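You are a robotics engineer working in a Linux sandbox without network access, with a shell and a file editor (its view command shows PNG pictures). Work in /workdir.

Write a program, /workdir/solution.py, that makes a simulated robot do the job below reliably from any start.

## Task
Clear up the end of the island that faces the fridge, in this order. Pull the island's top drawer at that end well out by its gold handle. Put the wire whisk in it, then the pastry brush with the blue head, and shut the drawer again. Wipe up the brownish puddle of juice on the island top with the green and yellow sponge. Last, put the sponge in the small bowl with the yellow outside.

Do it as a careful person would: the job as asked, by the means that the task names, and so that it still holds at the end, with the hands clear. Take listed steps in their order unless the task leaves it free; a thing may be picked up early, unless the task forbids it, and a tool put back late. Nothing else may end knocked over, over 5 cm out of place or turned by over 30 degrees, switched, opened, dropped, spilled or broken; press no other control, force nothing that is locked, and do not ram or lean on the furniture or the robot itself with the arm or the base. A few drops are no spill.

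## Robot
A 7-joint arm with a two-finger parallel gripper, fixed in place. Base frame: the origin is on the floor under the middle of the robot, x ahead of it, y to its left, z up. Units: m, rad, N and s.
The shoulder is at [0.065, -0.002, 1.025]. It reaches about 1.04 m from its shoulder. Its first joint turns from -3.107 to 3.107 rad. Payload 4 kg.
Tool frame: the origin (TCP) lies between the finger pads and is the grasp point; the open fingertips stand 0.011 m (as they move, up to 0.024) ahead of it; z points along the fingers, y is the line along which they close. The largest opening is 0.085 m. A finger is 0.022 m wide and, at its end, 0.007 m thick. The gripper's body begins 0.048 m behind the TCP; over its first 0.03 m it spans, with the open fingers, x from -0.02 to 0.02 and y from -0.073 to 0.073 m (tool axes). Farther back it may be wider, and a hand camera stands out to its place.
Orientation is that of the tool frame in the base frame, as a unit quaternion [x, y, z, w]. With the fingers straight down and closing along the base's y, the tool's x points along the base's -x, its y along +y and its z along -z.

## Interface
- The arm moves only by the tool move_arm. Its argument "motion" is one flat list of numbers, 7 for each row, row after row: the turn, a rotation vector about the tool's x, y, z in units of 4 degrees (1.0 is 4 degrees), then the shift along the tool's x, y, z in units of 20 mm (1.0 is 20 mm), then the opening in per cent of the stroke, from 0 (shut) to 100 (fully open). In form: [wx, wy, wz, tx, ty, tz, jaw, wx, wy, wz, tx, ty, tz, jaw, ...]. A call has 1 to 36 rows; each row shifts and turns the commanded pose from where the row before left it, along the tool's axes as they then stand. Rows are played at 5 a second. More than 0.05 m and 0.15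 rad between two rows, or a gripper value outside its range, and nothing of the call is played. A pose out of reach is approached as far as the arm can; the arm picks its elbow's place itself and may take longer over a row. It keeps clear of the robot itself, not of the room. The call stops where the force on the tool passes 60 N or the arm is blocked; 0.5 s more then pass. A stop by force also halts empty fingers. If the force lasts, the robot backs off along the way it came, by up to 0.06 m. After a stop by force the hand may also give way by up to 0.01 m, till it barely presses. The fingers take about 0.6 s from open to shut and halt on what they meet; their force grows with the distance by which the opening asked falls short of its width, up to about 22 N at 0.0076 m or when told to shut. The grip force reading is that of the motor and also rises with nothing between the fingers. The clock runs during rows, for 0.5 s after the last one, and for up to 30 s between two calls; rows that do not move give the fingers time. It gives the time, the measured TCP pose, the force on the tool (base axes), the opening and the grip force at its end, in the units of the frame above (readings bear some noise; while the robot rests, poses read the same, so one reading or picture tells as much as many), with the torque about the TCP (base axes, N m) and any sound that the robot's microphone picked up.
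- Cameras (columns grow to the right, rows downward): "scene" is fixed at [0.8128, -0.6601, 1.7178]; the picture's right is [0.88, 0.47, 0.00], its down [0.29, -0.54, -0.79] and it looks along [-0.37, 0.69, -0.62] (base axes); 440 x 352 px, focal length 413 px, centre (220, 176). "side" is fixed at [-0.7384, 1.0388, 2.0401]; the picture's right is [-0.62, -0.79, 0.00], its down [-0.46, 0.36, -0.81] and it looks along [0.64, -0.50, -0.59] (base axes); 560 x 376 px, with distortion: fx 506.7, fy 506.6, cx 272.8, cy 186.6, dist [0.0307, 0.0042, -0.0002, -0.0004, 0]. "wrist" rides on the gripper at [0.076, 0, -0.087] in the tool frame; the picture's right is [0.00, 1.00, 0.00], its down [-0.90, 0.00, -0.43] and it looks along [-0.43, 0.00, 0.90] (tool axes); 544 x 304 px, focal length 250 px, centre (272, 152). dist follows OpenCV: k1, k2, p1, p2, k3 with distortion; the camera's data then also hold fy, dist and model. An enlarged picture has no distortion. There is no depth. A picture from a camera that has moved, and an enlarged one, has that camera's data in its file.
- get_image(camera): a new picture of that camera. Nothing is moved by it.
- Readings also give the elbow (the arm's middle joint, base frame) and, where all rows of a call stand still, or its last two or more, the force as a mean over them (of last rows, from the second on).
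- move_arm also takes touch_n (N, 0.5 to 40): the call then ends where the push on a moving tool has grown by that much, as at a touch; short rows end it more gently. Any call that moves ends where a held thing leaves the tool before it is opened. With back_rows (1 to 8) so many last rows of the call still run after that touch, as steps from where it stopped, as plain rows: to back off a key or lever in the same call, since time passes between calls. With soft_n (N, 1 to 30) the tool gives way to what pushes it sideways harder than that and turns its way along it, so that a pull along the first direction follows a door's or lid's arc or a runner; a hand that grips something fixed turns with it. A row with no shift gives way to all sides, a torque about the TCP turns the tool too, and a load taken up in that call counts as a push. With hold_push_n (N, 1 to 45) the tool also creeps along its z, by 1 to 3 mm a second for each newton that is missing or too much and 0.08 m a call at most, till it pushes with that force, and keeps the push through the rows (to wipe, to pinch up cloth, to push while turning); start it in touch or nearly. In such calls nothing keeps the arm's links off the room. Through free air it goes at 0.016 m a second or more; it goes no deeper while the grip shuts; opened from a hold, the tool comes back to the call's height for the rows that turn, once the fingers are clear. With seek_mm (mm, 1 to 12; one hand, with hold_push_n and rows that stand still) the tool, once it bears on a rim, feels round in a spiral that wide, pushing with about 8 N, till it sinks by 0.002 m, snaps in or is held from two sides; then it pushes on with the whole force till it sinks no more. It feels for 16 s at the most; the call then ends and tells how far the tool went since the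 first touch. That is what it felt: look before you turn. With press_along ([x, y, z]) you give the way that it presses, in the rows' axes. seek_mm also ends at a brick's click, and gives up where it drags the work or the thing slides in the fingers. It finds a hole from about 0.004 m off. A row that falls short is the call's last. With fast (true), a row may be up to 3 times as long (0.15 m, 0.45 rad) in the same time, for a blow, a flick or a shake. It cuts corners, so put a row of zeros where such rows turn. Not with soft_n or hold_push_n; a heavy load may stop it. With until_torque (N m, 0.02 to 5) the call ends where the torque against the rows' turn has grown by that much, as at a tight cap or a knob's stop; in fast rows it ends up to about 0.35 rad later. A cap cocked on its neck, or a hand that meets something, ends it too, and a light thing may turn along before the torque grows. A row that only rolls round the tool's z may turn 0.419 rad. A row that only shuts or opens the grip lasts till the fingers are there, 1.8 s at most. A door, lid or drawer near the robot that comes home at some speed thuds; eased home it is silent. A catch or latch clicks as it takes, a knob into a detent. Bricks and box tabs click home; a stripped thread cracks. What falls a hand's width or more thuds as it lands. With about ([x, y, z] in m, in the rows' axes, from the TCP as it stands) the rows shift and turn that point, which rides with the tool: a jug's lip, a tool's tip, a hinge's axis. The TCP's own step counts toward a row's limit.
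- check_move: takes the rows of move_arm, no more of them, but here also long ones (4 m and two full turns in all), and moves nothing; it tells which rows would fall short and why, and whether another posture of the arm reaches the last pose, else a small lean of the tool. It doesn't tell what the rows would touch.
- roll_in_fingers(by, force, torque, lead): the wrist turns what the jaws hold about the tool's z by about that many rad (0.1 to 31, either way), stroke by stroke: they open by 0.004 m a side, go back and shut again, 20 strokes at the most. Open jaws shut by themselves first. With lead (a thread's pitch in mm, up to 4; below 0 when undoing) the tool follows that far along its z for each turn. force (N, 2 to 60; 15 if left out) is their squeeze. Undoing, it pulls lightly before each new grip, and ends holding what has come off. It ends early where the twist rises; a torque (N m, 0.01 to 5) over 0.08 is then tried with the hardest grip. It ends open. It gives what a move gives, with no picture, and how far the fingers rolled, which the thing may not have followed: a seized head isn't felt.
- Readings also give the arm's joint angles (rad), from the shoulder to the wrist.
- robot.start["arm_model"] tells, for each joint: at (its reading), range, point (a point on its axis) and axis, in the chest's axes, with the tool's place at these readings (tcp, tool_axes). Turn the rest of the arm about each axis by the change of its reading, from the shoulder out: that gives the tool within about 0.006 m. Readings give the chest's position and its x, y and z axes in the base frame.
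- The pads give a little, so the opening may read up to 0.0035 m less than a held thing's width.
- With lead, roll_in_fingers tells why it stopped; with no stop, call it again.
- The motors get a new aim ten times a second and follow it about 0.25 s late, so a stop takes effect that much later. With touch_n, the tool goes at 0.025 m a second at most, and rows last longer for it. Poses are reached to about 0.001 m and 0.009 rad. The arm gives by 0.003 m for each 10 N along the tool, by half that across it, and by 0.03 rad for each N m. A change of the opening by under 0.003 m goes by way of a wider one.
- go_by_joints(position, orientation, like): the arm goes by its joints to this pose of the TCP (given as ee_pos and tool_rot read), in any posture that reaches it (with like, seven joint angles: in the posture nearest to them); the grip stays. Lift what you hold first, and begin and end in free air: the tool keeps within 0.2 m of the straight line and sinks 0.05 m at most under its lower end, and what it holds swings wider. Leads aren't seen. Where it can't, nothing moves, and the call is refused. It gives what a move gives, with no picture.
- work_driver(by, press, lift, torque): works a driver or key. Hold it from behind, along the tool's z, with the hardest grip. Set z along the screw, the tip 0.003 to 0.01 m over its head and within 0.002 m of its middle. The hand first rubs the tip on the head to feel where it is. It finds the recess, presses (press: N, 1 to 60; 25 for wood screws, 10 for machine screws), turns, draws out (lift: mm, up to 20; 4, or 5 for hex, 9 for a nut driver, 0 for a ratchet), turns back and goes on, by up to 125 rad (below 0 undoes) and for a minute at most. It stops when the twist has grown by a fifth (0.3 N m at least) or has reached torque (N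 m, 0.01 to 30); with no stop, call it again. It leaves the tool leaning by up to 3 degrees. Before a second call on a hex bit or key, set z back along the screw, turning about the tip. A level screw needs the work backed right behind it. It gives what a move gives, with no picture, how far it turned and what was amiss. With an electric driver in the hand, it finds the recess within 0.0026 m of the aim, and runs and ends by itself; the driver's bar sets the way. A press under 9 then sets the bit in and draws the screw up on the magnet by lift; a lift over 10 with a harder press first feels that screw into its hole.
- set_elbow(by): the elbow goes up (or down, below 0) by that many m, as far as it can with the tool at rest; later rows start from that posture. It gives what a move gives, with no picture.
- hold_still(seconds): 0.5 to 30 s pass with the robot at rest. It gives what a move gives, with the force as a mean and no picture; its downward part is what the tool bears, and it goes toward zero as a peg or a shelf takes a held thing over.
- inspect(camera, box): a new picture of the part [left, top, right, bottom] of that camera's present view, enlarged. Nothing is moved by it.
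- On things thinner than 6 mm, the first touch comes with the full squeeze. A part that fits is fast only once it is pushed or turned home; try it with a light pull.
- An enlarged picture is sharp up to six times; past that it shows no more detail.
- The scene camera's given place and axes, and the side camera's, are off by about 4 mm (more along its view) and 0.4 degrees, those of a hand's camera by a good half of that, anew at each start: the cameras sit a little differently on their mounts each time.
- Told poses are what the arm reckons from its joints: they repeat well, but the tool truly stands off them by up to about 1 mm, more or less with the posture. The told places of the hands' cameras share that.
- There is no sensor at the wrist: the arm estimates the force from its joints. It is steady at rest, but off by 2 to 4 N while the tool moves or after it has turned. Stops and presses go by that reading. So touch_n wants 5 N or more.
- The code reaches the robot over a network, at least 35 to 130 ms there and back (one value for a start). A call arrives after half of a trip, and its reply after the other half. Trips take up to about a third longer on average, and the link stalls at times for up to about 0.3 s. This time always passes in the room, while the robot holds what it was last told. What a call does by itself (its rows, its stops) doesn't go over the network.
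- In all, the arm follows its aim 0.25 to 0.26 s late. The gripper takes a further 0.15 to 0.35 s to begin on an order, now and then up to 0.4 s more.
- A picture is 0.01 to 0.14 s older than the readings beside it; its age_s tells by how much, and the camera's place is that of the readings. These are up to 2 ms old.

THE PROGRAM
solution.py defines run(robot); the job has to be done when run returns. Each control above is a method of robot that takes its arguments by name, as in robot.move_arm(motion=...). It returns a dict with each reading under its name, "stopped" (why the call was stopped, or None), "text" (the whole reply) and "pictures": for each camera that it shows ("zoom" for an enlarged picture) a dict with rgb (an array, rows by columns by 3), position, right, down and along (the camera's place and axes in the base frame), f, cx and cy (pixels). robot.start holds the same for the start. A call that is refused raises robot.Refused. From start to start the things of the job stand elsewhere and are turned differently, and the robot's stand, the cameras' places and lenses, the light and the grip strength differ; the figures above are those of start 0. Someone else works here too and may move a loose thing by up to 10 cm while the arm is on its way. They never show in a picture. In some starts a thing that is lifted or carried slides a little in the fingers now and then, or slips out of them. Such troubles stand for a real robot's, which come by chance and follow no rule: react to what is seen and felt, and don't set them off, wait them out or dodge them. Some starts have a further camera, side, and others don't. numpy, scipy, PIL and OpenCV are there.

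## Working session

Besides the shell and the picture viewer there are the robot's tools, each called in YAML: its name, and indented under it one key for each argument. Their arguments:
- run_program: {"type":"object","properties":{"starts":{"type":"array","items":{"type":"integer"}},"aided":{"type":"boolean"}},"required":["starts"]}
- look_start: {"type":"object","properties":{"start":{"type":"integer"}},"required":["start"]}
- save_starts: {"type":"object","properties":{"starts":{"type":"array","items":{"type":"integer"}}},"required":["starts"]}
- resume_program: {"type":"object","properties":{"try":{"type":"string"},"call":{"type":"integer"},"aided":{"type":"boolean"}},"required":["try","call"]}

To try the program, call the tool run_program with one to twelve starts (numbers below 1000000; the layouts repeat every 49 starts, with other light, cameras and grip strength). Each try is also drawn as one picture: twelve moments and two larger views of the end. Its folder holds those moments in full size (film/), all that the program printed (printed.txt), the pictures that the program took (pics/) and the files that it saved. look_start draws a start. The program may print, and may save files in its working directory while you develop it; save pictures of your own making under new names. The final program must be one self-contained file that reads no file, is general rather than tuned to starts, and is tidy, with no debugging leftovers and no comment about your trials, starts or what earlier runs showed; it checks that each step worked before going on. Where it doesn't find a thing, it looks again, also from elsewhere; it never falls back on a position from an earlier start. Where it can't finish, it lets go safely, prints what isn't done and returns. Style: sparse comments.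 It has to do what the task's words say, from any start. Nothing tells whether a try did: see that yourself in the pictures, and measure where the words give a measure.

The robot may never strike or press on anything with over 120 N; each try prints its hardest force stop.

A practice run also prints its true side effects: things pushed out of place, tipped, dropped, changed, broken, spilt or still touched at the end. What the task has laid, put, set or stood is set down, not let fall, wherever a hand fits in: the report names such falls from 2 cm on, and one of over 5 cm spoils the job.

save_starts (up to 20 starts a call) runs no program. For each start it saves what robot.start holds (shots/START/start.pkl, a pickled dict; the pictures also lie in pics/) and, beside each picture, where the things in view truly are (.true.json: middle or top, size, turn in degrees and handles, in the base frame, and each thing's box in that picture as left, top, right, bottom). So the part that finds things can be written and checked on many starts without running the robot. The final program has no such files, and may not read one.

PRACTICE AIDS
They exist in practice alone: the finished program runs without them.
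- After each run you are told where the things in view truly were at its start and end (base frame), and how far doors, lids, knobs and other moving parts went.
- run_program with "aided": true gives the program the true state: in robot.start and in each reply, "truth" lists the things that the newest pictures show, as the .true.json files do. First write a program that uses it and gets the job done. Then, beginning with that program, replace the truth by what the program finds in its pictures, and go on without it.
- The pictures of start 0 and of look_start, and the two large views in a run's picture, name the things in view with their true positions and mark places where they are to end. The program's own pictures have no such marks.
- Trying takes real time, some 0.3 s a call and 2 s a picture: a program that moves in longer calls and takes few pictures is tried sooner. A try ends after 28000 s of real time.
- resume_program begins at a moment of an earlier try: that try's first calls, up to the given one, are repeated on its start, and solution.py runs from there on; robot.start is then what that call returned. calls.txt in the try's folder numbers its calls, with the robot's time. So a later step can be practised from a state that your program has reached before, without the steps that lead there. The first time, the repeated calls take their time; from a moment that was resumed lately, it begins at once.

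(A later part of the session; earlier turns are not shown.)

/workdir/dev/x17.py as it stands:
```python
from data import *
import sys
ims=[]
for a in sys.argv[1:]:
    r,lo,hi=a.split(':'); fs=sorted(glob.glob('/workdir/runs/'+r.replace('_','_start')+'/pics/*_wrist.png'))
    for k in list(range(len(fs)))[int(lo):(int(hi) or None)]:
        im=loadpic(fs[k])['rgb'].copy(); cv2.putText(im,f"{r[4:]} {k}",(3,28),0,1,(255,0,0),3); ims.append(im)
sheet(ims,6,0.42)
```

run_program:
  starts: [1365,1342,1316]

```text
start 1365: the program ran to its end; ended at 309 s after 143 calls; force stops 0; side effects: none; picture: runs/092_start1365/film.png
truly, at the start (base frame, m): left top drawer middle [0.718, 0.554, 0.766], slid to 0.0 (shut 0.0, open 0.46); whisk middle [0.37, 0.77, 0.937], turned 90.0 degrees; pastry brush middle [0.66, 0.436, 0.916], turned 31.0 degrees; sponge middle [0.376, 0.551, 0.926]; cereal bowl middle [0.623, 0.793, 0.944], turned 81.0 degrees
truly, at the end (base frame, m): left top drawer middle [0.718, 0.554, 0.766], slid to 0.0 (shut 0.0, open 0.46); whisk middle [0.587, 0.666, 0.769], turned -1.0 degrees; pastry brush middle [0.512, 0.456, 0.748], turned 0.0 degrees; sponge middle [0.63, 0.803, 0.953]; cereal bowl middle [0.623, 0.793, 0.944], turned 80.0 degrees; lemon middle [0.8, 0.92, 0.938], turned 0.0 degrees; apple middle [0.437, 1.041, 0.955], turned 0.0 degrees; serving bowl middle [0.47, 1.05, 0.96], turned 0.0 degrees; orange middle [0.503, 1.071, 0.956], turned 39.0 degrees; water jug middle [0.72, 1.05, 1.015], turned -60.0 degrees; kitchen scale middle [0.92, 0.77, 0.919], turned 0.0 degrees
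truly, parts that move: left top drawer slides from 0 (shut) to 460 (open) mm: 0 at the start, 0 to 399.2 on the way, 0 at the end; left pantry door turns from 0 (shut) to 95 (open) degrees: 0 at the start, 0 to 0 on the way, 0 at the end; right pantry door turns from 0 (shut) to 105 (open) degrees: 0 at the start, 0 to 0 on the way, 0 at the end; dial turns from 0 (shut) to 355 (open) degrees: 0 at the start, 0 to 0 on the way, 0 at the end
Trying again: the arm finds no way there.
All done.

start 1342: the program ran to its end; ended at 308 s after 133 calls; force stops 0; side effects: none; picture: runs/092_start1342/film.png
truly, at the start (base frame, m): left top drawer middle [0.468, 0.554, 0.766], slid to 0.0 (shut 0.0, open 0.46); whisk middle [0.12, 0.77, 0.937], turned 90.0 degrees; pastry brush middle [0.132, 0.402, 0.916], turned 48.0 degrees; sponge middle [0.17, 0.56, 0.926]; cereal bowl middle [0.347, 0.792, 0.944], turned -116.0 degrees
truly, at the end (base frame, m): whisk middle [0.469, 0.537, 0.769], turned 75.0 degrees; pastry brush middle [0.326, 0.483, 0.748], turned 72.0 degrees; sponge middle [0.347, 0.795, 0.951]; cereal bowl middle [0.347, 0.792, 0.944], turned -117.0 degrees; lemon middle [0.55, 0.92, 0.938], turned 0.0 degrees; serving bowl middle [0.22, 1.05, 0.96], turned 0.0 degrees; apple middle [0.187, 1.041, 0.955], turned 0.0 degrees; water jug middle [0.47, 1.05, 1.015], turned -60.0 degrees; orange middle [0.253, 1.071, 0.956], turned 39.0 degrees; kitchen scale middle [0.67, 0.77, 0.919], turned 0.0 degrees
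truly, parts that move: left top drawer slides from 0 (shut) to 460 (open) mm: 0 at the start, 0 to 132.5 on the way, 0 at the end; kitchen scale tare button slides from 0 (shut) to 2 (open) mm: -0 at the start, -0 to -0 on the way, -0 at the end; left pantry door turns from 0 (shut) to 95 (open) degrees: 0 at the start, 0 to 0 on the way, 0 at the end; right pantry door turns from 0 (shut) to 105 (open) degrees: 0 at the start, 0 to 0 on the way, 0 at the end
All done.

start 1316: the program ran to its end; ended at 331 s after 144 calls; force stops 0; side effects: none; picture: runs/092_start1316/film.png
truly, at the start (base frame, m): left top drawer middle [0.718, 0.554, 0.766], slid to 0.0 (shut 0.0, open 0.46); whisk middle [0.37, 0.77, 0.937], turned 90.0 degrees; pastry brush middle [0.66, 0.436, 0.916], turned 31.0 degrees; sponge middle [0.376, 0.551, 0.926]; cereal bowl middle [0.623, 0.793, 0.944], turned 81.0 degrees
truly, at the end (base frame, m): left top drawer middle [0.718, 0.554, 0.766], slid to 0.0 (shut 0.0, open 0.46); whisk middle [0.586, 0.67, 0.769], turned 0.0 degrees; pastry brush middle [0.577, 0.456, 0.748], turned -180.0 degrees; sponge middle [0.629, 0.803, 0.953]; cereal bowl middle [0.623, 0.793, 0.944], turned 81.0 degrees; lemon middle [0.8, 0.92, 0.938], turned 0.0 degrees; apple middle [0.437, 1.041, 0.955], turned 0.0 degrees; serving bowl middle [0.47, 1.05, 0.96], turned 0.0 degrees; orange middle [0.503, 1.071, 0.956], turned 39.0 degrees; water jug middle [0.72, 1.05, 1.015], turned -60.0 degrees; kitchen scale middle [0.92, 0.77, 0.919], turned 0.0 degrees
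truly, parts that move: left top drawer slides from 0 (shut) to 460 (open) mm: 0 at the start, 0 to 399.7 on the way, 0 at the end; left pantry door turns from 0 (shut) to 95 (open) degrees: 0 at the start, 0 to 0 on the way, 0 at the end; right pantry door turns from 0 (shut) to 105 (open) degrees: 0 at the start, 0 to 0 on the way, 0 at the end; kitchen scale tare button slides from 0 (shut) to 2 (open) mm: -0 at the start, -0 to -0 on the way, -0 at the end; dial turns from 0 (shut) to 355 (open) degrees: 0 at the start, 0 to 0 on the way, 0 at the end
Trying again: the arm finds no way there.
All done.
```

```bash
cd /workdir/dev; cp ../solution.py final_v12.py; cp -r src src_v12; md5sum ../solution.py; python3 x17.py 092_1365:14:20 092_1316:14:20
```

```text
edb235f47bf9e14695404296a96212a1  ../solution.py
```

View /workdir/dev/v.png

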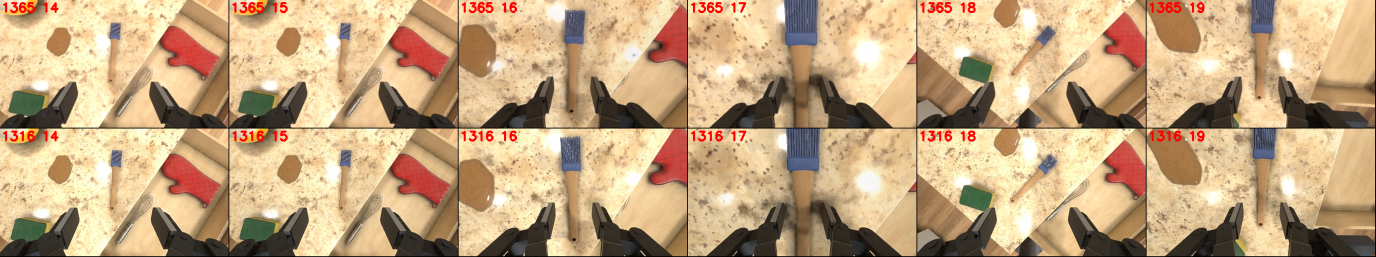

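run_program:
  starts: [1389,1390,1391,1392,1393,1394,1395,1396,1397,1398,1399,1400]

```text
start 1389: the program ran to its end; ended at 190 s after 90 calls; force stops 0; side effects: none; picture: runs/093_start1389/film.png
truly, at the start (base frame, m): left top drawer middle [0.652, 0.132, 0.766], slid to 0.0 (shut 0.0, open 0.46); whisk middle [0.518, 0.514, 0.937], turned -136.0 degrees; pastry brush middle [0.347, 0.197, 0.916], turned -28.0 degrees; sponge middle [0.334, 0.369, 0.926]; cereal bowl middle [0.722, 0.405, 0.944], turned 94.0 degrees
truly, at the end (base frame, m): left top drawer middle [0.652, 0.132, 0.766], slid to -0.0 (shut 0.0, open 0.46); whisk middle [0.518, 0.514, 0.937], turned -136.0 degrees; pastry brush middle [0.347, 0.197, 0.916], turned -28.0 degrees; sponge middle [0.722, 0.404, 0.95]; cereal bowl middle [0.722, 0.405, 0.944], turned 94.0 degrees; lemon middle [0.969, 0.333, 0.938], turned -45.0 degrees; apple middle [0.797, 0.675, 0.955], turned -45.0 degrees; serving bowl middle [0.827, 0.658, 0.96], turned -45.0 degrees; orange middle [0.865, 0.65, 0.956], turned -6.0 degrees; water jug middle [1.004, 0.481, 1.015], turned -105.0 degrees; kitchen scale middle [0.947, 0.142, 0.919], turned -45.0 degrees
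truly, parts that move: left top drawer slides from 0 (shut) to 460 (open) mm: 0 at the start, 0 to 96.9 on the way, -0 at the end; kitchen scale tare button slides from 0 (shut) to 2 (open) mm: -0 at the start, -0 to -0 on the way, -0 at the end; right pantry door turns from 0 (shut) to 105 (open) degrees: 0 at the start, 0 to 0 on the way, 0 at the end; left pantry door turns from 0 (shut) to 95 (open) degrees: 0 at the start, 0 to 0 on the way, 0 at the end
Not done: pulling the drawer well out and putting the whisk and the brush in (it meets the robot's pedestal after 0.10 m, too little for the hand)

start 1390: the program ran to its end; ended at 213 s after 95 calls; force stops 0; side effects: none; picture: runs/093_start1390/film.png
truly, at the start (base frame, m): left top drawer middle [0.418, 0.504, 0.766], slid to 0.0 (shut 0.0, open 0.46); whisk middle [0.099, 0.693, 0.936], turned 0.0 degrees; pastry brush middle [0.257, 0.346, 0.916], turned 130.0 degrees; sponge middle [0.092, 0.488, 0.926]; cereal bowl middle [0.342, 0.733, 0.944], turned -177.0 degrees
truly, at the end (base frame, m): left top drawer middle [0.418, 0.504, 0.766], slid to 0.0 (shut 0.0, open 0.46); whisk middle [0.099, 0.693, 0.936], turned 0.0 degrees; pastry brush middle [0.257, 0.346, 0.916], turned 130.0 degrees; sponge middle [0.344, 0.736, 0.951]; cereal bowl middle [0.342, 0.733, 0.944], turned -177.0 degrees; lemon middle [0.5, 0.87, 0.938], turned 0.0 degrees; kitchen scale middle [0.62, 0.72, 0.919], turned 0.0 degrees; water jug middle [0.42, 1.0, 1.015], turned -60.0 degrees; kitchen scale tare button middle [0.675, 0.634, 0.929], slid to -0.0 (shut 0.0, open 0.002); serving bowl middle [0.17, 1.0, 0.96], turned 0.0 degrees; apple middle [0.137, 0.991, 0.955], turned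 0.0 degrees; orange middle [0.203, 1.021, 0.956], turned 39.0 degrees
truly, parts that move: left top drawer slides from 0 (shut) to 460 (open) mm: 0 at the start, 0 to 82.5 on the way, 0 at the end; kitchen scale tare button slides from 0 (shut) to 2 (open) mm: -0 at the start, -0 to -0 on the way, -0 at the end; left pantry door turns from 0 (shut) to 95 (open) degrees: 0 at the start, 0 to 0 on the way, 0 at the end; right pantry door turns from 0 (shut) to 105 (open) degrees: 0 at the start, 0 to 0 on the way, 0 at the end; dial turns from 0 (shut) to 355 (open) degrees: 0 at the start, 0 to 0 on the way, 0 at the end
Not done: pulling the drawer well out and putting the whisk and the brush in (it meets the robot's pedestal after 0.08 m, too little for the hand)

start 1391: the program ran to its end; ended at 322 s after 133 calls; force stops 0; side effects: whisk was let fall 2 cm into its place; picture: runs/093_start1391/film.png
truly, at the start (base frame, m): left top drawer middle [0.468, 0.554, 0.766], slid to 0.0 (shut 0.0, open 0.46); whisk middle [0.12, 0.77, 0.937], turned 90.0 degrees; pastry brush middle [0.132, 0.402, 0.916], turned 48.0 degrees; sponge middle [0.17, 0.56, 0.926]; cereal bowl middle [0.347, 0.792, 0.944], turned -116.0 degrees
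truly, at the end (base frame, m): left top drawer middle [0.468, 0.554, 0.766], slid to 0.0001 (shut 0.0, open 0.46); whisk middle [0.503, 0.527, 0.769], turned 82.0 degrees; pastry brush middle [0.318, 0.493, 0.748], turned 80.0 degrees; sponge middle [0.346, 0.795, 0.95]; cereal bowl middle [0.347, 0.792, 0.944], turned -116.0 degrees; lemon middle [0.55, 0.92, 0.938], turned 0.0 degrees; serving bowl middle [0.22, 1.05, 0.96], turned 0.0 degrees; apple middle [0.187, 1.041, 0.955], turned 0.0 degrees; water jug middle [0.47, 1.05, 1.015], turned -60.0 degrees; orange middle [0.253, 1.071, 0.956], turned 39.0 degrees; kitchen scale middle [0.67, 0.77, 0.919], turned 0.0 degrees
truly, parts that move: left top drawer slides from 0 (shut) to 460 (open) mm: 0 at the start, 0 to 132.5 on the way, 0.1 at the end; left pantry door turns from 0 (shut) to 95 (open) degrees: 0 at the start, 0 to 0 on the way, 0 at the end; right pantry door turns from 0 (shut) to 105 (open) degrees: 0 at the start, 0 to 0 on the way, 0 at the end; kitchen scale tare button slides from 0 (shut) to 2 (open) mm: -0 at the start, -0 to -0 on the way, -0 at the end; dial turns from 0 (shut) to 355 (open) degrees: 0 at the start, 0 to 0 on the way, 0 at the end
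All done.

start 1392: the program ran to its end; ended at 190 s after 91 calls; force stops 0; side effects: none; picture: runs/093_start1392/film.png
truly, at the start (base frame, m): left top drawer middle [0.518, 0.504, 0.766], slid to 0.0 (shut 0.0, open 0.46); whisk middle [0.149, 0.702, 0.937], turned 94.0 degrees; pastry brush middle [0.318, 0.322, 0.916], turned 179.0 degrees; sponge middle [0.186, 0.484, 0.926]; cereal bowl middle [0.383, 0.737, 0.944], turned -162.0 degrees
truly, at the end (base frame, m): left top drawer middle [0.518, 0.504, 0.766], slid to 0.0 (shut 0.0, open 0.46); whisk middle [0.149, 0.702, 0.937], turned 94.0 degrees; pastry brush middle [0.318, 0.322, 0.916], turned 179.0 degrees; sponge middle [0.383, 0.738, 0.95]; cereal bowl middle [0.383, 0.737, 0.944], turned -162.0 degrees; lemon middle [0.6, 0.87, 0.938], turned 0.0 degrees; apple middle [0.237, 0.991, 0.955], turned 0.0 degrees; serving bowl middle [0.27, 1.0, 0.96], turned 0.0 degrees; orange middle [0.303, 1.021, 0.956], turned 39.0 degrees; water jug middle [0.52, 1.0, 1.015], turned -60.0 degrees; kitchen scale middle [0.72, 0.72, 0.919], turned 0.0 degrees
truly, parts that move: left top drawer slides from 0 (shut) to 460 (open) mm: 0 at the start, 0 to 82.5 on the way, 0 at the end; kitchen scale tare button slides from 0 (shut) to 2 (open) mm: -0 at the start, -0 to -0 on the way, -0 at the end; right pantry door turns from 0 (shut) to 105 (open) degrees: 0 at the start, 0 to 0 on the way, 0 at the end; left pantry door turns from 0 (shut) to 95 (open) degrees: 0 at the start, 0 to 0 on the way, 0 at the end; dial turns from 0 (shut) to 355 (open) degrees: 0 at the start, 0 to 0 on the way, 0 at the end
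Not done: pulling the drawer well out and putting the whisk and the brush in (it meets the robot's pedestal after 0.08 m, too little for the hand)

start 1393: the program ran to its end; ended at 284 s after 123 calls; force stops 0; side effects: none; picture: runs/093_start1393/film.png
truly, at the start (base frame, m): left top drawer middle [0.793, 0.062, 0.766], slid to 0.0 (shut 0.0, open 0.46); whisk middle [0.677, 0.456, 0.937], turned -118.0 degrees; pastry brush middle [0.527, 0.224, 0.916], turned 70.0 degrees; sponge middle [0.65, 0.113, 0.926]; cereal bowl middle [0.843, 0.356, 0.944], turned 116.0 degrees
truly, at the end (base frame, m): left top drawer middle [0.793, 0.062, 0.766], slid to 0.0 (shut 0.0, open 0.46); whisk middle [0.691, 0.15, 0.769], turned -46.0 degrees; pastry brush middle [0.647, 0.07, 0.748], turned 135.0 degrees; sponge middle [0.845, 0.358, 0.951]; cereal bowl middle [0.843, 0.356, 0.944], turned 116.0 degrees; apple middle [0.939, 0.604, 0.955], turned -45.0 degrees; serving bowl middle [0.969, 0.587, 0.96], turned -45.0 degrees; orange middle [1.007, 0.579, 0.956], turned -6.0 degrees; lemon middle [1.11, 0.262, 0.938], turned -45.0 degrees; water jug middle [1.145, 0.411, 1.015], turned -105.0 degrees
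truly, parts that move: left top drawer slides from 0 (shut) to 460 (open) mm: 0 at the start, 0 to 297 on the way, 0 at the end; kitchen scale tare button slides from 0 (shut) to 2 (open) mm: -0 at the start, -0 to -0 on the way, -0 at the end; right pantry door turns from 0 (shut) to 105 (open) degrees: 0 at the start, 0 to 0 on the way, 0 at the end; left pantry door turns from 0 (shut) to 95 (open) degrees: 0 at the start, 0 to 0 on the way, 0 at the end
All done.

start 1394: the program ran to its end; ended at 332 s after 150 calls; force stops 0; side effects: none; picture: runs/093_start1394/film.png
truly, at the start (base frame, m): left top drawer middle [0.722, 0.203, 0.766], slid to 0.0 (shut 0.0, open 0.46); whisk middle [0.633, 0.589, 0.937], turned -144.0 degrees; pastry brush middle [0.384, 0.294, 0.916], turned 146.0 degrees; sponge middle [0.449, 0.455, 0.926]; cereal bowl middle [0.802, 0.432, 0.944], turned 142.0 degrees
truly, at the end (base frame, m): left top drawer middle [0.722, 0.203, 0.766], slid to 0.0 (shut 0.0, open 0.46); whisk middle [0.592, 0.263, 0.769], turned -45.0 degrees; pastry brush middle [0.542, 0.255, 0.748], turned -44.0 degrees; sponge middle [0.803, 0.433, 0.951]; cereal bowl middle [0.802, 0.432, 0.944], turned 142.0 degrees; lemon middle [1.039, 0.403, 0.938], turned -45.0 degrees; kitchen scale middle [1.018, 0.213, 0.919], turned -45.0 degrees; water jug middle [1.075, 0.552, 1.015], turned -105.0 degrees; serving bowl middle [0.898, 0.729, 0.96], turned -45.0 degrees; apple middle [0.868, 0.746, 0.955], turned -45.0 degrees; orange middle [0.936, 0.721, 0.956], turned -6.0 degrees; kitchen scale tare button middle [0.996, 0.113, 0.929], slid to -0.0 (shut 0.0, open 0.002)
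truly, parts that move: left top drawer slides from 0 (shut) to 460 (open) mm: 0 at the start, 0 to 197 on the way, 0 at the end; kitchen scale tare button slides from 0 (shut) to 2 (open) mm: -0 at the start, -0 to -0 on the way, -0 at the end; right pantry door turns from 0 (shut) to 105 (open) degrees: 0 at the start, 0 to 0 on the way, 0 at the end; left pantry door turns from 0 (shut) to 95 (open) degrees: 0 at the start, 0 to 0 on the way, 0 at the end
Trying again: the brush slipped out.
All done.

start 1395: the program ran to its end; ended at 290 s after 132 calls; force stops 0; side effects: none; picture: runs/093_start1395/film.png
truly, at the start (base frame, m): left top drawer middle [0.722, -0.08, 0.766], slid to 0.0 (shut 0.0, open 0.46); whisk middle [0.616, 0.32, 0.937], turned -161.0 degrees; pastry brush middle [0.399, 0.031, 0.916], turned 137.0 degrees; sponge middle [0.537, 0.069, 0.926]; cereal bowl middle [0.78, 0.168, 0.944], turned -111.0 degrees
truly, at the end (base frame, m): left top drawer middle [0.722, -0.08, 0.766], slid to 0.0 (shut 0.0, open 0.46); whisk middle [0.603, -0.002, 0.763], turned -44.0 degrees; pastry brush middle [0.535, -0.02, 0.748], turned 136.0 degrees; sponge middle [0.78, 0.169, 0.95]; cereal bowl middle [0.78, 0.168, 0.944], turned -111.0 degrees; apple middle [0.868, 0.463, 0.955], turned -45.0 degrees; lemon middle [1.039, 0.121, 0.938], turned -45.0 degrees; serving bowl middle [0.898, 0.446, 0.96], turned -45.0 degrees; orange middle [0.936, 0.438, 0.956], turned -6.0 degrees; water jug middle [1.075, 0.269, 1.015], turned -105.0 degrees
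truly, parts that move: left top drawer slides from 0 (shut) to 460 (open) mm: 0 at the start, 0 to 197.2 on the way, 0 at the end; kitchen scale tare button slides from 0 (shut) to 2 (open) mm: -0 at the start, -0 to -0 on the way, -0 at the end; left pantry door turns from 0 (shut) to 95 (open) degrees: 0 at the start, 0 to 0 on the way, 0 at the end; right pantry door turns from 0 (shut) to 105 (open) degrees: 0 at the start, 0 to 0 on the way, 0 at the end
All done.

start 1396: the program ran to its end; ended at 308 s after 133 calls; force stops 0; side effects: none; picture: runs/093_start1396/film.png
truly, at the start (base frame, m): left top drawer middle [0.668, 0.554, 0.766], slid to 0.0 (shut 0.0, open 0.46); whisk middle [0.342, 0.778, 0.937], turned 45.0 degrees; pastry brush middle [0.524, 0.379, 0.916], turned 166.0 degrees; sponge middle [0.296, 0.482, 0.926]; cereal bowl middle [0.599, 0.759, 0.944], turned 13.0 degrees
truly, at the end (base frame, m): left top drawer middle [0.668, 0.554, 0.766], slid to -0.0 (shut 0.0, open 0.46); whisk middle [0.565, 0.645, 0.769], turned -1.0 degrees; pastry brush middle [0.527, 0.457, 0.748], turned -179.0 degrees; sponge middle [0.603, 0.765, 0.951]; cereal bowl middle [0.599, 0.759, 0.944], turned 13.0 degrees; lemon middle [0.75, 0.92, 0.938], turned 0.0 degrees; kitchen scale middle [0.87, 0.77, 0.919], turned 0.0 degrees; apple middle [0.387, 1.041, 0.955], turned 0.0 degrees; serving bowl middle [0.42, 1.05, 0.96], turned 0.0 degrees
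truly, parts that move: left top drawer slides from 0 (shut) to 460 (open) mm: 0 at the start, 0 to 395.1 on the way, -0 at the end; left pantry door turns from 0 (shut) to 95 (open) degrees: 0 at the start, 0 to 0 on the way, 0 at the end; right pantry door turns from 0 (shut) to 105 (open) degrees: 0 at the start, 0 to 0 on the way, 0 at the end; kitchen scale tare button slides from 0 (shut) to 2 (open) mm: -0 at the start, -0 to -0 on the way, -0 at the end; dial turns from 0 (shut) to 355 (open) degrees: 0 at the start, 0 to 0 on the way, 0 at the end
All done.

start 1397: the program ran to its end; ended at 190 s after 84 calls; force stops 0; side effects: none; picture: runs/093_start1397/film.png
truly, at the start (base frame, m): left top drawer middle [0.652, 0.132, 0.766], slid to 0.0 (shut 0.0, open 0.46); whisk middle [0.586, 0.49, 0.937], turned 55.0 degrees; pastry brush middle [0.478, 0.142, 0.916], turned 130.0 degrees; sponge middle [0.288, 0.25, 0.926]; cereal bowl middle [0.725, 0.391, 0.944], turned 119.0 degrees
truly, at the end (base frame, m): left top drawer middle [0.652, 0.132, 0.766], slid to -0.0 (shut 0.0, open 0.46); whisk middle [0.586, 0.49, 0.937], turned 55.0 degrees; pastry brush middle [0.478, 0.142, 0.916], turned 130.0 degrees; sponge middle [0.726, 0.391, 0.95]; cereal bowl middle [0.725, 0.391, 0.944], turned 119.0 degrees; lemon middle [0.969, 0.333, 0.938], turned -45.0 degrees; serving bowl middle [0.827, 0.658, 0.96], turned -45.0 degrees; apple middle [0.797, 0.675, 0.955], turned -45.0 degrees; water jug middle [1.004, 0.481, 1.015], turned -105.0 degrees; orange middle [0.865, 0.65, 0.956], turned -6.0 degrees; kitchen scale middle [0.947, 0.142, 0.919], turned -45.0 degrees
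truly, parts that move: left top drawer slides from 0 (shut) to 460 (open) mm: 0 at the start, 0 to 96.9 on the way, -0 at the end; kitchen scale tare button slides from 0 (shut) to 2 (open) mm: -0 at the start, -0 to -0 on the way, -0 at the end; right pantry door turns from 0 (shut) to 105 (open) degrees: 0 at the start, 0 to 0 on the way, 0 at the end; left pantry door turns from 0 (shut) to 95 (open) degrees: 0 at the start, 0 to 0 on the way, 0 at the end
Not done: pulling the drawer well out and putting the whisk and the brush in (it meets the robot's pedestal after 0.10 m, too little for the hand)

start 1398: the program ran to its end; ended at 354 s after 153 calls; force stops 0; side effects: none; picture: runs/093_start1398/film.png
truly, at the start (base frame, m): left top drawer middle [0.568, 0.454, 0.766], slid to 0.0 (shut 0.0, open 0.46); whisk middle [0.22, 0.67, 0.937], turned 90.0 degrees; pastry brush middle [0.376, 0.319, 0.916], turned 125.0 degrees; sponge middle [0.229, 0.301, 0.926]; cereal bowl middle [0.402, 0.704, 0.944], turned -155.0 degrees
truly, at the end (base frame, m): left top drawer middle [0.568, 0.454, 0.766], slid to 0.0 (shut 0.0, open 0.46); whisk middle [0.417, 0.568, 0.769], turned 179.0 degrees; pastry brush middle [0.502, 0.357, 0.748], turned 0.0 degrees; sponge middle [0.403, 0.703, 0.951]; cereal bowl middle [0.402, 0.704, 0.944], turned -155.0 degrees; apple middle [0.287, 0.941, 0.955], turned 0.0 degrees; serving bowl middle [0.32, 0.95, 0.96], turned 0.0 degrees; orange middle [0.353, 0.971, 0.956], turned 39.0 degrees; lemon middle [0.65, 0.82, 0.938], turned 0.0 degrees; water jug middle [0.57, 0.95, 1.015], turned -60.0 degrees
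truly, parts that move: left top drawer slides from 0 (shut) to 460 (open) mm: 0 at the start, 0 to 398.7 on the way, 0 at the end; left pantry door turns from 0 (shut) to 95 (open) degrees: 0 at the start, 0 to 0 on the way, 0 at the end; right pantry door turns from 0 (shut) to 105 (open) degrees: 0 at the start, 0 to 0 on the way, 0 at the end; kitchen scale tare button slides from 0 (shut) to 2 (open) mm: -0 at the start, -0 to -0 on the way, -0 at the end
All done.

start 1399: the program ran to its end; ended at 193 s after 85 calls; force stops 0; side effects: none; picture: runs/093_start1399/film.png
truly, at the start (base frame, m): left top drawer middle [0.652, 0.132, 0.766], slid to 0.0 (shut 0.0, open 0.46); whisk middle [0.569, 0.509, 0.936], turned -70.0 degrees; pastry brush middle [0.379, 0.245, 0.916], turned -76.0 degrees; sponge middle [0.432, 0.416, 0.926]; cereal bowl middle [0.779, 0.368, 0.944], turned 56.0 degrees
truly, at the end (base frame, m): left top drawer middle [0.652, 0.132, 0.766], slid to -0.0 (shut 0.0, open 0.46); whisk middle [0.569, 0.509, 0.936], turned -70.0 degrees; pastry brush middle [0.379, 0.245, 0.916], turned -76.0 degrees; sponge middle [0.782, 0.37, 0.951]; cereal bowl middle [0.779, 0.368, 0.944], turned 56.0 degrees; lemon middle [0.969, 0.332, 0.938], turned -45.0 degrees; water jug middle [1.004, 0.481, 1.015], turned -105.0 degrees; kitchen scale middle [0.948, 0.141, 0.919], turned -45.0 degrees; serving bowl middle [0.827, 0.658, 0.96], turned -45.0 degrees; apple middle [0.797, 0.675, 0.955], turned -45.0 degrees; orange middle [0.866, 0.65, 0.956], turned -6.0 degrees; kitchen scale tare button middle [0.926, 0.042, 0.929], slid to -0.0 (shut 0.0, open 0.002)
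truly, parts that move: left top drawer slides from 0 (shut) to 460 (open) mm: 0 at the start, 0 to 97.1 on the way, -0 at the end; kitchen scale tare button slides from 0 (shut) to 2 (open) mm: -0 at the start, -0 to -0 on the way, -0 at the end; right pantry door turns from 0 (shut) to 105 (open) degrees: 0 at the start, 0 to 0 on the way, 0 at the end; left pantry door turns from 0 (shut) to 95 (open) degrees: 0 at the start, 0 to 0 on the way, 0 at the end; dial turns from 0 (shut) to 355 (open) degrees: 0 at the start, 0 to 0 on the way, 0 at the end
Not done: pulling the drawer well out and putting the whisk and the brush in (it meets the robot's pedestal after 0.10 m, too little for the hand)

start 1400: the program ran to its end; ended at 336 s after 148 calls; force stops 0; side effects: none; picture: runs/093_start1400/film.png
truly, at the start (base frame, m): left top drawer middle [0.722, -0.08, 0.766], slid to 0.0 (shut 0.0, open 0.46); whisk middle [0.683, 0.3, 0.937], turned -58.0 degrees; pastry brush middle [0.434, -0.013, 0.916], turned -26.0 degrees; sponge middle [0.466, 0.139, 0.926]; cereal bowl middle [0.872, 0.057, 0.944], turned -42.0 degrees
truly, at the end (base frame, m): left top drawer middle [0.722, -0.08, 0.766], slid to 0.0 (shut 0.0, open 0.46); whisk middle [0.602, -0.06, 0.769], turned -47.0 degrees; pastry brush middle [0.531, -0.028, 0.748], turned 135.0 degrees; sponge middle [0.874, 0.057, 0.951]; cereal bowl middle [0.872, 0.057, 0.944], turned -42.0 degrees; lemon middle [1.039, 0.12, 0.938], turned -45.0 degrees; kitchen scale middle [1.018, -0.071, 0.919], turned -45.0 degrees; kitchen scale tare button middle [0.996, -0.17, 0.929], slid to -0.0 (shut 0.0, open 0.002); water jug middle [1.075, 0.269, 1.015], turned -105.0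 degrees
truly, parts that move: left top drawer slides from 0 (shut) to 460 (open) mm: 0 at the start, 0 to 197.1 on the way, 0 at the end; kitchen scale tare button slides from 0 (shut) to 2 (open) mm: -0 at the start, -0 to -0 on the way, -0 at the end; right pantry door turns from 0 (shut) to 105 (open) degrees: 0 at the start, 0 to 0 on the way, 0 at the end; left pantry door turns from 0 (shut) to 95 (open) degrees: 0 at the start, 0 to 0 on the way, 0 at the end; dial turns from 0 (shut) to 355 (open) degrees: 0 at the start, 0 to 0 on the way, 0 at the end
All done.
```

run_program:
  starts: [1401,1402,1403,1404,1405,1406,1407,1408,1409,1410,1411,1412]

```text
start 1401: the program ran to its end; ended at 302 s after 134 calls; force stops 0; side effects: none; picture: runs/094_start1401/film.png
truly, at the start (base frame, m): left top drawer middle [0.722, 0.132, 0.766], slid to 0.0 (shut 0.0, open 0.46); whisk middle [0.551, 0.504, 0.937], turned 48.0 degrees; pastry brush middle [0.51, 0.307, 0.916], turned 53.0 degrees; sponge middle [0.626, 0.155, 0.926]; cereal bowl middle [0.765, 0.487, 0.944], turned -138.0 degrees
truly, at the end (base frame, m): left top drawer middle [0.722, 0.132, 0.766], slid to 0.0 (shut 0.0, open 0.46); whisk middle [0.543, 0.213, 0.769], turned 135.0 degrees; pastry brush middle [0.637, 0.089, 0.748], turned -46.0 degrees; sponge middle [0.768, 0.489, 0.951]; cereal bowl middle [0.765, 0.487, 0.944], turned -138.0 degrees; apple middle [0.868, 0.675, 0.955], turned -45.0 degrees; serving bowl middle [0.898, 0.658, 0.96], turned -45.0 degrees; orange middle [0.936, 0.65, 0.956], turned -6.0 degrees; water jug middle [1.075, 0.481, 1.015], turned -105.0 degrees; lemon middle [1.039, 0.333, 0.938], turned -45.0 degrees
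truly, parts that move: left top drawer slides from 0 (shut) to 460 (open) mm: 0 at the start, 0 to 197.1 on the way, 0 at the end; kitchen scale tare button slides from 0 (shut) to 2 (open) mm: -0 at the start, -0 to -0 on the way, -0 at the end; right pantry door turns from 0 (shut) to 105 (open) degrees: 0 at the start, 0 to 0 on the way, 0 at the end; left pantry door turns from 0 (shut) to 95 (open) degrees: 0 at the start, 0 to 0 on the way, 0 at the end
All done.

start 1402: the program ran to its end; ended at 297 s after 124 calls; force stops 0; side effects: none; picture: runs/094_start1402/film.png
truly, at the start (base frame, m): left top drawer middle [0.793, -0.151, 0.766], slid to 0.0 (shut 0.0, open 0.46); whisk middle [0.696, 0.209, 0.937], turned 135.0 degrees; pastry brush middle [0.486, -0.07, 0.916], turned -92.0 degrees; sponge middle [0.626, -0.155, 0.926]; cereal bowl middle [0.927, 0.086, 0.944], turned 151.0 degrees
truly, at the end (base frame, m): left top drawer middle [0.793, -0.151, 0.766], slid to 0.0 (shut 0.0, open 0.46); whisk middle [0.771, 0.034, 0.769], turned 135.0 degrees; pastry brush middle [0.653, -0.15, 0.748], turned -45.0 degrees; sponge middle [0.93, 0.087, 0.951]; cereal bowl middle [0.927, 0.086, 0.944], turned 151.0 degrees; lemon middle [1.11, 0.05, 0.938], turned -45.0 degrees; apple middle [0.939, 0.392, 0.955], turned -45.0 degrees; serving bowl middle [0.969, 0.375, 0.96], turned -45.0 degrees; orange middle [1.007, 0.367, 0.956], turned -6.0 degrees; water jug middle [1.145, 0.198, 1.015], turned -105.0 degrees; kitchen scale middle [1.089, -0.141, 0.919], turned -45.0 degrees
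truly, parts that move: left top drawer slides from 0 (shut) to 460 (open) mm: 0 at the start, 0 to 401.2 on the way, 0 at the end; left pantry door turns from 0 (shut) to 95 (open) degrees: 0 at the start, 0 to 0 on the way, 0 at the end; right pantry door turns from 0 (shut) to 105 (open) degrees: 0 at the start, 0 to 0 on the way, 0 at the end; kitchen scale tare button slides from 0 (shut) to 2 (open) mm: -0 at the start, -0 to -0 on the way, -0 at the end; dial turns from 0 (shut) to 355 (open) degrees: 0 at the start, 0 to 0 on the way, 0 at the end
All done.

start 1403: the program ran to its end; ended at 307 s after 137 calls; force stops 0; side effects: none; picture: runs/094_start1403/film.png
truly, at the start (base frame, m): left top drawer middle [0.722, -0.009, 0.766], slid to 0.0 (shut 0.0, open 0.46); whisk middle [0.549, 0.298, 0.937], turned -152.0 degrees; pastry brush middle [0.438, 0.127, 0.916], turned -45.0 degrees; sponge middle [0.415, 0.056, 0.926]; cereal bowl middle [0.795, 0.291, 0.944], turned -140.0 degrees
truly, at the end (base frame, m): left top drawer middle [0.722, -0.009, 0.766], slid to 0.0 (shut 0.0, open 0.46); whisk middle [0.625, 0.006, 0.769], turned 137.0 degrees; pastry brush middle [0.655, -0.074, 0.748], turned 135.0 degrees; sponge middle [0.796, 0.291, 0.95]; cereal bowl middle [0.795, 0.291, 0.944], turned -140.0 degrees; apple middle [0.868, 0.534, 0.955], turned -45.0 degrees; serving bowl middle [0.898, 0.517, 0.96], turned -45.0 degrees; orange middle [0.936, 0.509, 0.956], turned -6.0 degrees; lemon middle [1.039, 0.191, 0.938], turned -45.0 degrees; water jug middle [1.075, 0.34, 1.015], turned -105.0 degrees
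truly, parts that move: left top drawer slides from 0 (shut) to 460 (open) mm: 0 at the start, 0 to 197.1 on the way, 0 at the end; kitchen scale tare button slides from 0 (shut) to 2 (open) mm: -0 at the start, -0 to -0 on the way, -0 at the end; right pantry door turns from 0 (shut) to 105 (open) degrees: 0 at the start, 0 to 0 on the way, 0 at the end; left pantry door turns from 0 (shut) to 95 (open) degrees: 0 at the start, 0 to 0 on the way, 0 at the end
Trying again: the whisk slipped out.
All done.

start 1404: the program ran to its end; ended at 178 s after 80 calls; force stops 0; side effects: none; picture: runs/094_start1404/film.png
truly, at the start (base frame, m): left top drawer middle [0.652, 0.132, 0.766], slid to 0.0 (shut 0.0, open 0.46); whisk middle [0.544, 0.526, 0.937], turned 45.0 degrees; pastry brush middle [0.393, 0.177, 0.916], turned -178.0 degrees; sponge middle [0.528, 0.369, 0.926]; cereal bowl middle [0.657, 0.46, 0.944], turned 39.0 degrees
truly, at the end (base frame, m): left top drawer middle [0.652, 0.132, 0.766], slid to 0.0 (shut 0.0, open 0.46); whisk middle [0.544, 0.526, 0.937], turned 45.0 degrees; pastry brush middle [0.393, 0.177, 0.916], turned -178.0 degrees; sponge middle [0.659, 0.461, 0.951]; cereal bowl middle [0.657, 0.46, 0.944], turned 39.0 degrees; apple middle [0.797, 0.675, 0.955], turned -45.0 degrees; serving bowl middle [0.827, 0.658, 0.96], turned -45.0 degrees; orange middle [0.865, 0.65, 0.956], turned -6.0 degrees; lemon middle [0.969, 0.333, 0.938], turned -45.0 degrees
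truly, parts that move: left top drawer slides from 0 (shut) to 460 (open) mm: 0 at the start, 0 to 97 on the way, 0 at the end; kitchen scale tare button slides from 0 (shut) to 2 (open) mm: -0 at the start, -0 to -0 on the way, -0 at the end; right pantry door turns from 0 (shut) to 105 (open) degrees: 0 at the start, 0 to 0 on the way, 0 at the end; left pantry door turns from 0 (shut) to 95 (open) degrees: 0 at the start, 0 to 0 on the way, 0 at the end; dial turns from 0 (shut) to 355 (open) degrees: 0 at the start, 0 to 0 on the way, 0 at the end
Not done: pulling the drawer well out and putting the whisk and the brush in (it meets the robot's pedestal after 0.10 m, too little for the hand)

start 1405: the program ran to its end; ended at 285 s after 122 calls; force stops 0; side effects: none; picture: runs/094_start1405/film.png
truly, at the start (base frame, m): left top drawer middle [0.793, 0.062, 0.766], slid to 0.0 (shut 0.0, open 0.46); whisk middle [0.7, 0.46, 0.937], turned 45.0 degrees; pastry brush middle [0.646, 0.106, 0.916], turned 159.0 degrees; sponge middle [0.45, 0.219, 0.926]; cereal bowl middle [0.869, 0.307, 0.944], turned 73.0 degrees
truly, at the end (base frame, m): left top drawer middle [0.793, 0.062, 0.766], slid to 0.0 (shut 0.0, open 0.46); whisk middle [0.669, 0.201, 0.769], turned 134.0 degrees; pastry brush middle [0.683, 0.036, 0.748], turned -45.0 degrees; sponge middle [0.872, 0.308, 0.951]; cereal bowl middle [0.869, 0.307, 0.944], turned 73.0 degrees; lemon middle [1.11, 0.262, 0.938], turned -45.0 degrees; apple middle [0.939, 0.604, 0.955], turned -45.0 degrees; serving bowl middle [0.969, 0.587, 0.96], turned -45.0 degrees; water jug middle [1.145, 0.411, 1.015], turned -105.0 degrees; orange middle [1.007, 0.579, 0.956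], turned -6.0 degrees; kitchen scale middle [1.089, 0.071, 0.919], turned -45.0 degrees
truly, parts that move: left top drawer slides from 0 (shut) to 460 (open) mm: 0 at the start, 0 to 297 on the way, 0 at the end; kitchen scale tare button slides from 0 (shut) to 2 (open) mm: -0 at the start, -0 to -0 on the way, -0 at the end; right pantry door turns from 0 (shut) to 105 (open) degrees: 0 at the start, 0 to 0 on the way, 0 at the end; left pantry door turns from 0 (shut) to 95 (open) degrees: 0 at the start, 0 to 0 on the way, 0 at the end
All done.

start 1406: the program ran to its end; ended at 308 s after 138 calls; force stops 0; side effects: none; picture: runs/094_start1406/film.png
truly, at the start (base frame, m): left top drawer middle [0.318, 0.604, 0.766], slid to 0.0 (shut 0.0, open 0.46); whisk middle [0.029, 0.831, 0.937], turned 0.0 degrees; pastry brush middle [0.044, 0.432, 0.916], turned 170.0 degrees; sponge middle [0.065, 0.563, 0.926]; cereal bowl middle [0.277, 0.83, 0.944], turned 166.0 degrees
truly, at the end (base frame, m): left top drawer middle [0.318, 0.604, 0.766], slid to 0.0 (shut 0.0, open 0.46); whisk middle [0.251, 0.509, 0.767], turned -3.0 degrees; pastry brush middle [0.179, 0.481, 0.756], turned 174.0 degrees; sponge middle [0.277, 0.833, 0.951]; cereal bowl middle [0.277, 0.83, 0.944], turned 166.0 degrees; lemon middle [0.4, 0.97, 0.938], turned 0.0 degrees; kitchen scale middle [0.52, 0.82, 0.919], turned 0.0 degrees; kitchen scale tare button middle [0.575, 0.734, 0.929], slid to -0.0 (shut 0.0, open 0.002); water jug middle [0.32, 1.1, 1.015], turned -60.0 degrees; serving bowl middle [0.07, 1.1, 0.96], turned 0.0 degrees
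truly, parts that move: left top drawer slides from 0 (shut) to 460 (open) mm: 0 at the start, 0 to 182.5 on the way, 0 at the end; kitchen scale tare button slides from 0 (shut) to 2 (open) mm: -0 at the start, -0 to -0 on the way, -0 at the end; right pantry door turns from 0 (shut) to 105 (open) degrees: 0 at the start, 0 to 0 on the way, 0 at the end; left pantry door turns from 0 (shut) to 95 (open) degrees: 0 at the start, 0 to 0 on the way, 0 at the end; dial turns from 0 (shut) to 355 (open) degrees: 0 at the start, 0 to 0 on the way, 0 at the end
All done.

start 1407: the program ran to its end; ended at 308 s after 137 calls; force stops 0; side effects: none; picture: runs/094_start1407/film.png
truly, at the start (base frame, m): left top drawer middle [0.652, 0.274, 0.766], slid to 0.0 (shut 0.0, open 0.46); whisk middle [0.558, 0.672, 0.937], turned 45.0 degrees; pastry brush middle [0.474, 0.3, 0.916], turned -46.0 degrees; sponge middle [0.346, 0.443, 0.926]; cereal bowl middle [0.669, 0.57, 0.944], turned 84.0 degrees
truly, at the end (base frame, m): left top drawer middle [0.652, 0.274, 0.766], slid to 0.0 (shut 0.0, open 0.46); whisk middle [0.547, 0.281, 0.769], turned 139.0 degrees; pastry brush middle [0.582, 0.201, 0.748], turned -44.0 degrees; sponge middle [0.672, 0.573, 0.951]; cereal bowl middle [0.669, 0.57, 0.944], turned 84.0 degrees; apple middle [0.797, 0.816, 0.955], turned -45.0 degrees; serving bowl middle [0.827, 0.799, 0.96], turned -45.0 degrees; lemon middle [0.969, 0.474, 0.938], turned -45.0 degrees; orange middle [0.865, 0.791, 0.956], turned -6.0 degrees
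truly, parts that move: left top drawer slides from 0 (shut) to 460 (open) mm: 0 at the start, 0 to 181.7 on the way, 0 at the end; kitchen scale tare button slides from 0 (shut) to 2 (open) mm: -0 at the start, -0 to -0 on the way, -0 at the end; right pantry door turns from 0 (shut) to 105 (open) degrees: 0 at the start, 0 to 0 on the way, 0 at the end; left pantry door turns from 0 (shut) to 95 (open) degrees: 0 at the start, 0 to 0 on the way, 0 at the end
All done.

start 1408: the program ran to its end; ended at 281 s after 122 calls; force stops 0; side effects: none; picture: runs/094_start1408/film.png
truly, at the start (base frame, m): left top drawer middle [0.722, 0.061, 0.766], slid to 0.0 (shut 0.0, open 0.46); whisk middle [0.629, 0.46, 0.937], turned 45.0 degrees; pastry brush middle [0.39, 0.189, 0.916], turned 160.0 degrees; sponge middle [0.679, 0.347, 0.926]; cereal bowl middle [0.848, 0.238, 0.944], turned -142.0 degrees
truly, at the end (base frame, m): left top drawer middle [0.722, 0.061, 0.766], slid to 0.0 (shut 0.0, open 0.46); whisk middle [0.541, 0.145, 0.769], turned 135.0 degrees; pastry brush middle [0.641, 0.014, 0.748], turned -45.0 degrees; sponge middle [0.852, 0.237, 0.951]; cereal bowl middle [0.848, 0.238, 0.944], turned -142.0 degrees; lemon middle [1.039, 0.262, 0.938], turned -45.0 degrees; kitchen scale middle [1.018, 0.071, 0.919], turned -45.0 degrees; kitchen scale tare button middle [0.996, -0.029, 0.929], slid to -0.0 (shut 0.0, open 0.002); water jug middle [1.075, 0.411, 1.015], turned -105.0 degrees; serving bowl middle [0.898, 0.587, 0.96], turned -45.0 degrees
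truly, parts that move: left top drawer slides from 0 (shut) to 460 (open) mm: 0 at the start, 0 to 197.1 on the way, 0 at the end; kitchen scale tare button slides from 0 (shut) to 2 (open) mm: -0 at the start, -0 to -0 on the way, -0 at the end; right pantry door turns from 0 (shut) to 105 (open) degrees: 0 at the start, 0 to 0 on the way, 0 at the end; left pantry door turns from 0 (shut) to 95 (open) degrees: 0 at the start, 0 to 0 on the way, 0 at the end; dial turns from 0 (shut) to 355 (open) degrees: 0 at the start, 0 to 0 on the way, 0 at the end
All done.

start 1409: the program ran to its end; ended at 166 s after 80 calls; force stops 0; side effects: none; picture: runs/094_start1409/film.png
truly, at the start (base frame, m): left top drawer middle [0.652, 0.132, 0.766], slid to 0.0 (shut 0.0, open 0.46); whisk middle [0.559, 0.53, 0.937], turned 45.0 degrees; pastry brush middle [0.453, 0.164, 0.916], turned 38.0 degrees; sponge middle [0.397, 0.349, 0.926]; cereal bowl middle [0.644, 0.433, 0.944], turned 43.0 degrees
truly, at the end (base frame, m): left top drawer middle [0.652, 0.132, 0.766], slid to 0.0 (shut 0.0, open 0.46); whisk middle [0.559, 0.53, 0.937], turned 45.0 degrees; pastry brush middle [0.453, 0.164, 0.916], turned 38.0 degrees; sponge middle [0.645, 0.434, 0.95]; cereal bowl middle [0.644, 0.433, 0.944], turned 43.0 degrees; apple middle [0.797, 0.675, 0.955], turned -45.0 degrees; serving bowl middle [0.827, 0.658, 0.96], turned -45.0 degrees; orange middle [0.866, 0.65, 0.956], turned -6.0 degrees; lemon middle [0.969, 0.332, 0.938], turned -45.0 degrees; water jug middle [1.004, 0.481, 1.015], turned -105.0 degrees
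truly, parts that move: left top drawer slides from 0 (shut) to 460 (open) mm: 0 at the start, 0 to 97.1 on the way, 0 at the end; kitchen scale tare button slides from 0 (shut) to 2 (open) mm: -0 at the start, -0 to -0 on the way, -0 at the end; right pantry door turns from 0 (shut) to 105 (open) degrees: 0 at the start, 0 to 0 on the way, 0 at the end; left pantry door turns from 0 (shut) to 95 (open) degrees: 0 at the start, 0 to 0 on the way, 0 at the end
Not done: pulling the drawer well out and putting the whisk and the brush in (it meets the robot's pedestal after 0.10 m, too little for the hand)

start 1410: the program ran to its end; ended at 301 s after 130 calls; force stops 0; side effects: none; picture: runs/094_start1410/film.png
truly, at the start (base frame, m): left top drawer middle [0.793, 0.062, 0.766], slid to 0.0 (shut 0.0, open 0.46); whisk middle [0.7, 0.46, 0.937], turned 45.0 degrees; pastry brush middle [0.435, 0.26, 0.916], turned 42.0 degrees; sponge middle [0.495, 0.146, 0.926]; cereal bowl middle [0.866, 0.297, 0.944], turned 30.0 degrees
truly, at the end (base frame, m): left top drawer middle [0.793, 0.062, 0.766], slid to 0.0 (shut 0.0, open 0.46); whisk middle [0.666, 0.201, 0.769], turned 134.0 degrees; pastry brush middle [0.678, 0.04, 0.748], turned -46.0 degrees; sponge middle [0.87, 0.298, 0.951]; cereal bowl middle [0.866, 0.297, 0.944], turned 30.0 degrees; lemon middle [1.11, 0.262, 0.938], turned -45.0 degrees; serving bowl middle [0.969, 0.587, 0.96], turned -45.0 degrees; apple middle [0.939, 0.604, 0.955], turned -45.0 degrees; water jug middle [1.145, 0.411, 1.015], turned -105.0 degrees; kitchen scale middle [1.089, 0.071, 0.919], turned -45.0 degrees; orange middle [1.007, 0.579, 0.956], turned -6.0 degrees
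truly, parts that move: left top drawer slides from 0 (shut) to 460 (open) mm: 0 at the start, 0 to 297.1 on the way, 0 at the end; kitchen scale tare button slides from 0 (shut) to 2 (open) mm: -0 at the start, -0 to -0 on the way, -0 at the end; left pantry door turns from 0 (shut) to 95 (open) degrees: 0 at the start, 0 to 0 on the way, 0 at the end; right pantry door turns from 0 (shut) to 105 (open) degrees: 0 at the start, 0 to 0 on the way, 0 at the end
All done.

start 1411: the program ran to its end; ended at 180 s after 87 calls; force stops 0; side effects: none; picture: runs/094_start1411/film.png
truly, at the start (base frame, m): left top drawer middle [0.418, 0.504, 0.766], slid to 0.0 (shut 0.0, open 0.46); whisk middle [0.07, 0.72, 0.937], turned 90.0 degrees; pastry brush middle [0.18, 0.361, 0.916], turned 20.0 degrees; sponge middle [0.077, 0.505, 0.926]; cereal bowl middle [0.319, 0.735, 0.944], turned 58.0 degrees
truly, at the end (base frame, m): left top drawer middle [0.418, 0.504, 0.766], slid to 0.0 (shut 0.0, open 0.46); whisk middle [0.07, 0.72, 0.937], turned 90.0 degrees; pastry brush middle [0.18, 0.361, 0.916], turned 20.0 degrees; sponge middle [0.318, 0.736, 0.95]; cereal bowl middle [0.319, 0.735, 0.944], turned 58.0 degrees; lemon middle [0.5, 0.87, 0.938], turned 0.0 degrees; kitchen scale middle [0.62, 0.72, 0.919], turned 0.0 degrees; water jug middle [0.42, 1.0, 1.015], turned -60.0 degrees; serving bowl middle [0.17, 1.0, 0.96], turned 0.0 degrees; apple middle [0.137, 0.991, 0.955], turned 0.0 degrees; orange middle [0.203, 1.021, 0.956], turned 39.0 degrees; kitchen scale tare button middle [0.675, 0.634, 0.929], slid to -0.0 (shut 0.0, open 0.002)
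truly, parts that move: left top drawer slides from 0 (shut) to 460 (open) mm: 0 at the start, 0 to 82.5 on the way, 0 at the end; kitchen scale tare button slides from 0 (shut) to 2 (open) mm: -0 at the start, -0 to -0 on the way, -0 at the end; right pantry door turns from 0 (shut) to 105 (open) degrees: 0 at the start, 0 to 0 on the way, 0 at the end; left pantry door turns from 0 (shut) to 95 (open) degrees: 0 at the start, 0 to 0 on the way, 0 at the end; dial turns from 0 (shut) to 355 (open) degrees: 0 at the start, 0 to 0 on the way, 0 at the end
Not done: pulling the drawer well out and putting the whisk and the brush in (it meets the robot's pedestal after 0.08 m, too little for the hand)

start 1412: the program ran to its end; ended at 330 s after 152 calls; force stops 0; side effects: none; picture: runs/094_start1412/film.png
truly, at the start (base frame, m): left top drawer middle [0.652, 0.274, 0.766], slid to 0.0 (shut 0.0, open 0.46); whisk middle [0.53, 0.639, 0.937], turned 49.0 degrees; pastry brush middle [0.445, 0.302, 0.916], turned -142.0 degrees; sponge middle [0.347, 0.446, 0.926]; cereal bowl middle [0.707, 0.594, 0.944], turned -45.0 degrees
truly, at the end (base frame, m): left top drawer middle [0.651, 0.274, 0.766], slid to 0.0 (shut 0.0, open 0.46); whisk middle [0.522, 0.307, 0.769], turned 138.0 degrees; pastry brush middle [0.585, 0.199, 0.748], turned -45.0 degrees; sponge middle [0.707, 0.597, 0.95]; cereal bowl middle [0.707, 0.594, 0.944], turned -45.0 degrees; apple middle [0.797, 0.816, 0.955], turned -44.0 degrees; serving bowl middle [0.827, 0.799, 0.96], turned -45.0 degrees; lemon middle [0.969, 0.474, 0.938], turned -45.0 degrees; orange middle [0.865, 0.791, 0.956], turned -6.0 degrees; water jug middle [1.004, 0.623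, 1.015], turned -105.0 degrees
truly, parts that move: left top drawer slides from 0 (shut) to 460 (open) mm: 0 at the start, 0 to 181.7 on the way, 0 at the end; kitchen scale tare button slides from 0 (shut) to 2 (open) mm: -0 at the start, -0 to -0 on the way, -0 at the end; right pantry door turns from 0 (shut) to 105 (open) degrees: 0 at the start, 0 to 0 on the way, 0 at the end; left pantry door turns from 0 (shut) to 95 (open) degrees: 0 at the start, 0 to 0 on the way, 0 at the end; dial turns from 0 (shut) to 355 (open) degrees: 0 at the start, 0 to 0 on the way, 0 at the end
All done.
```

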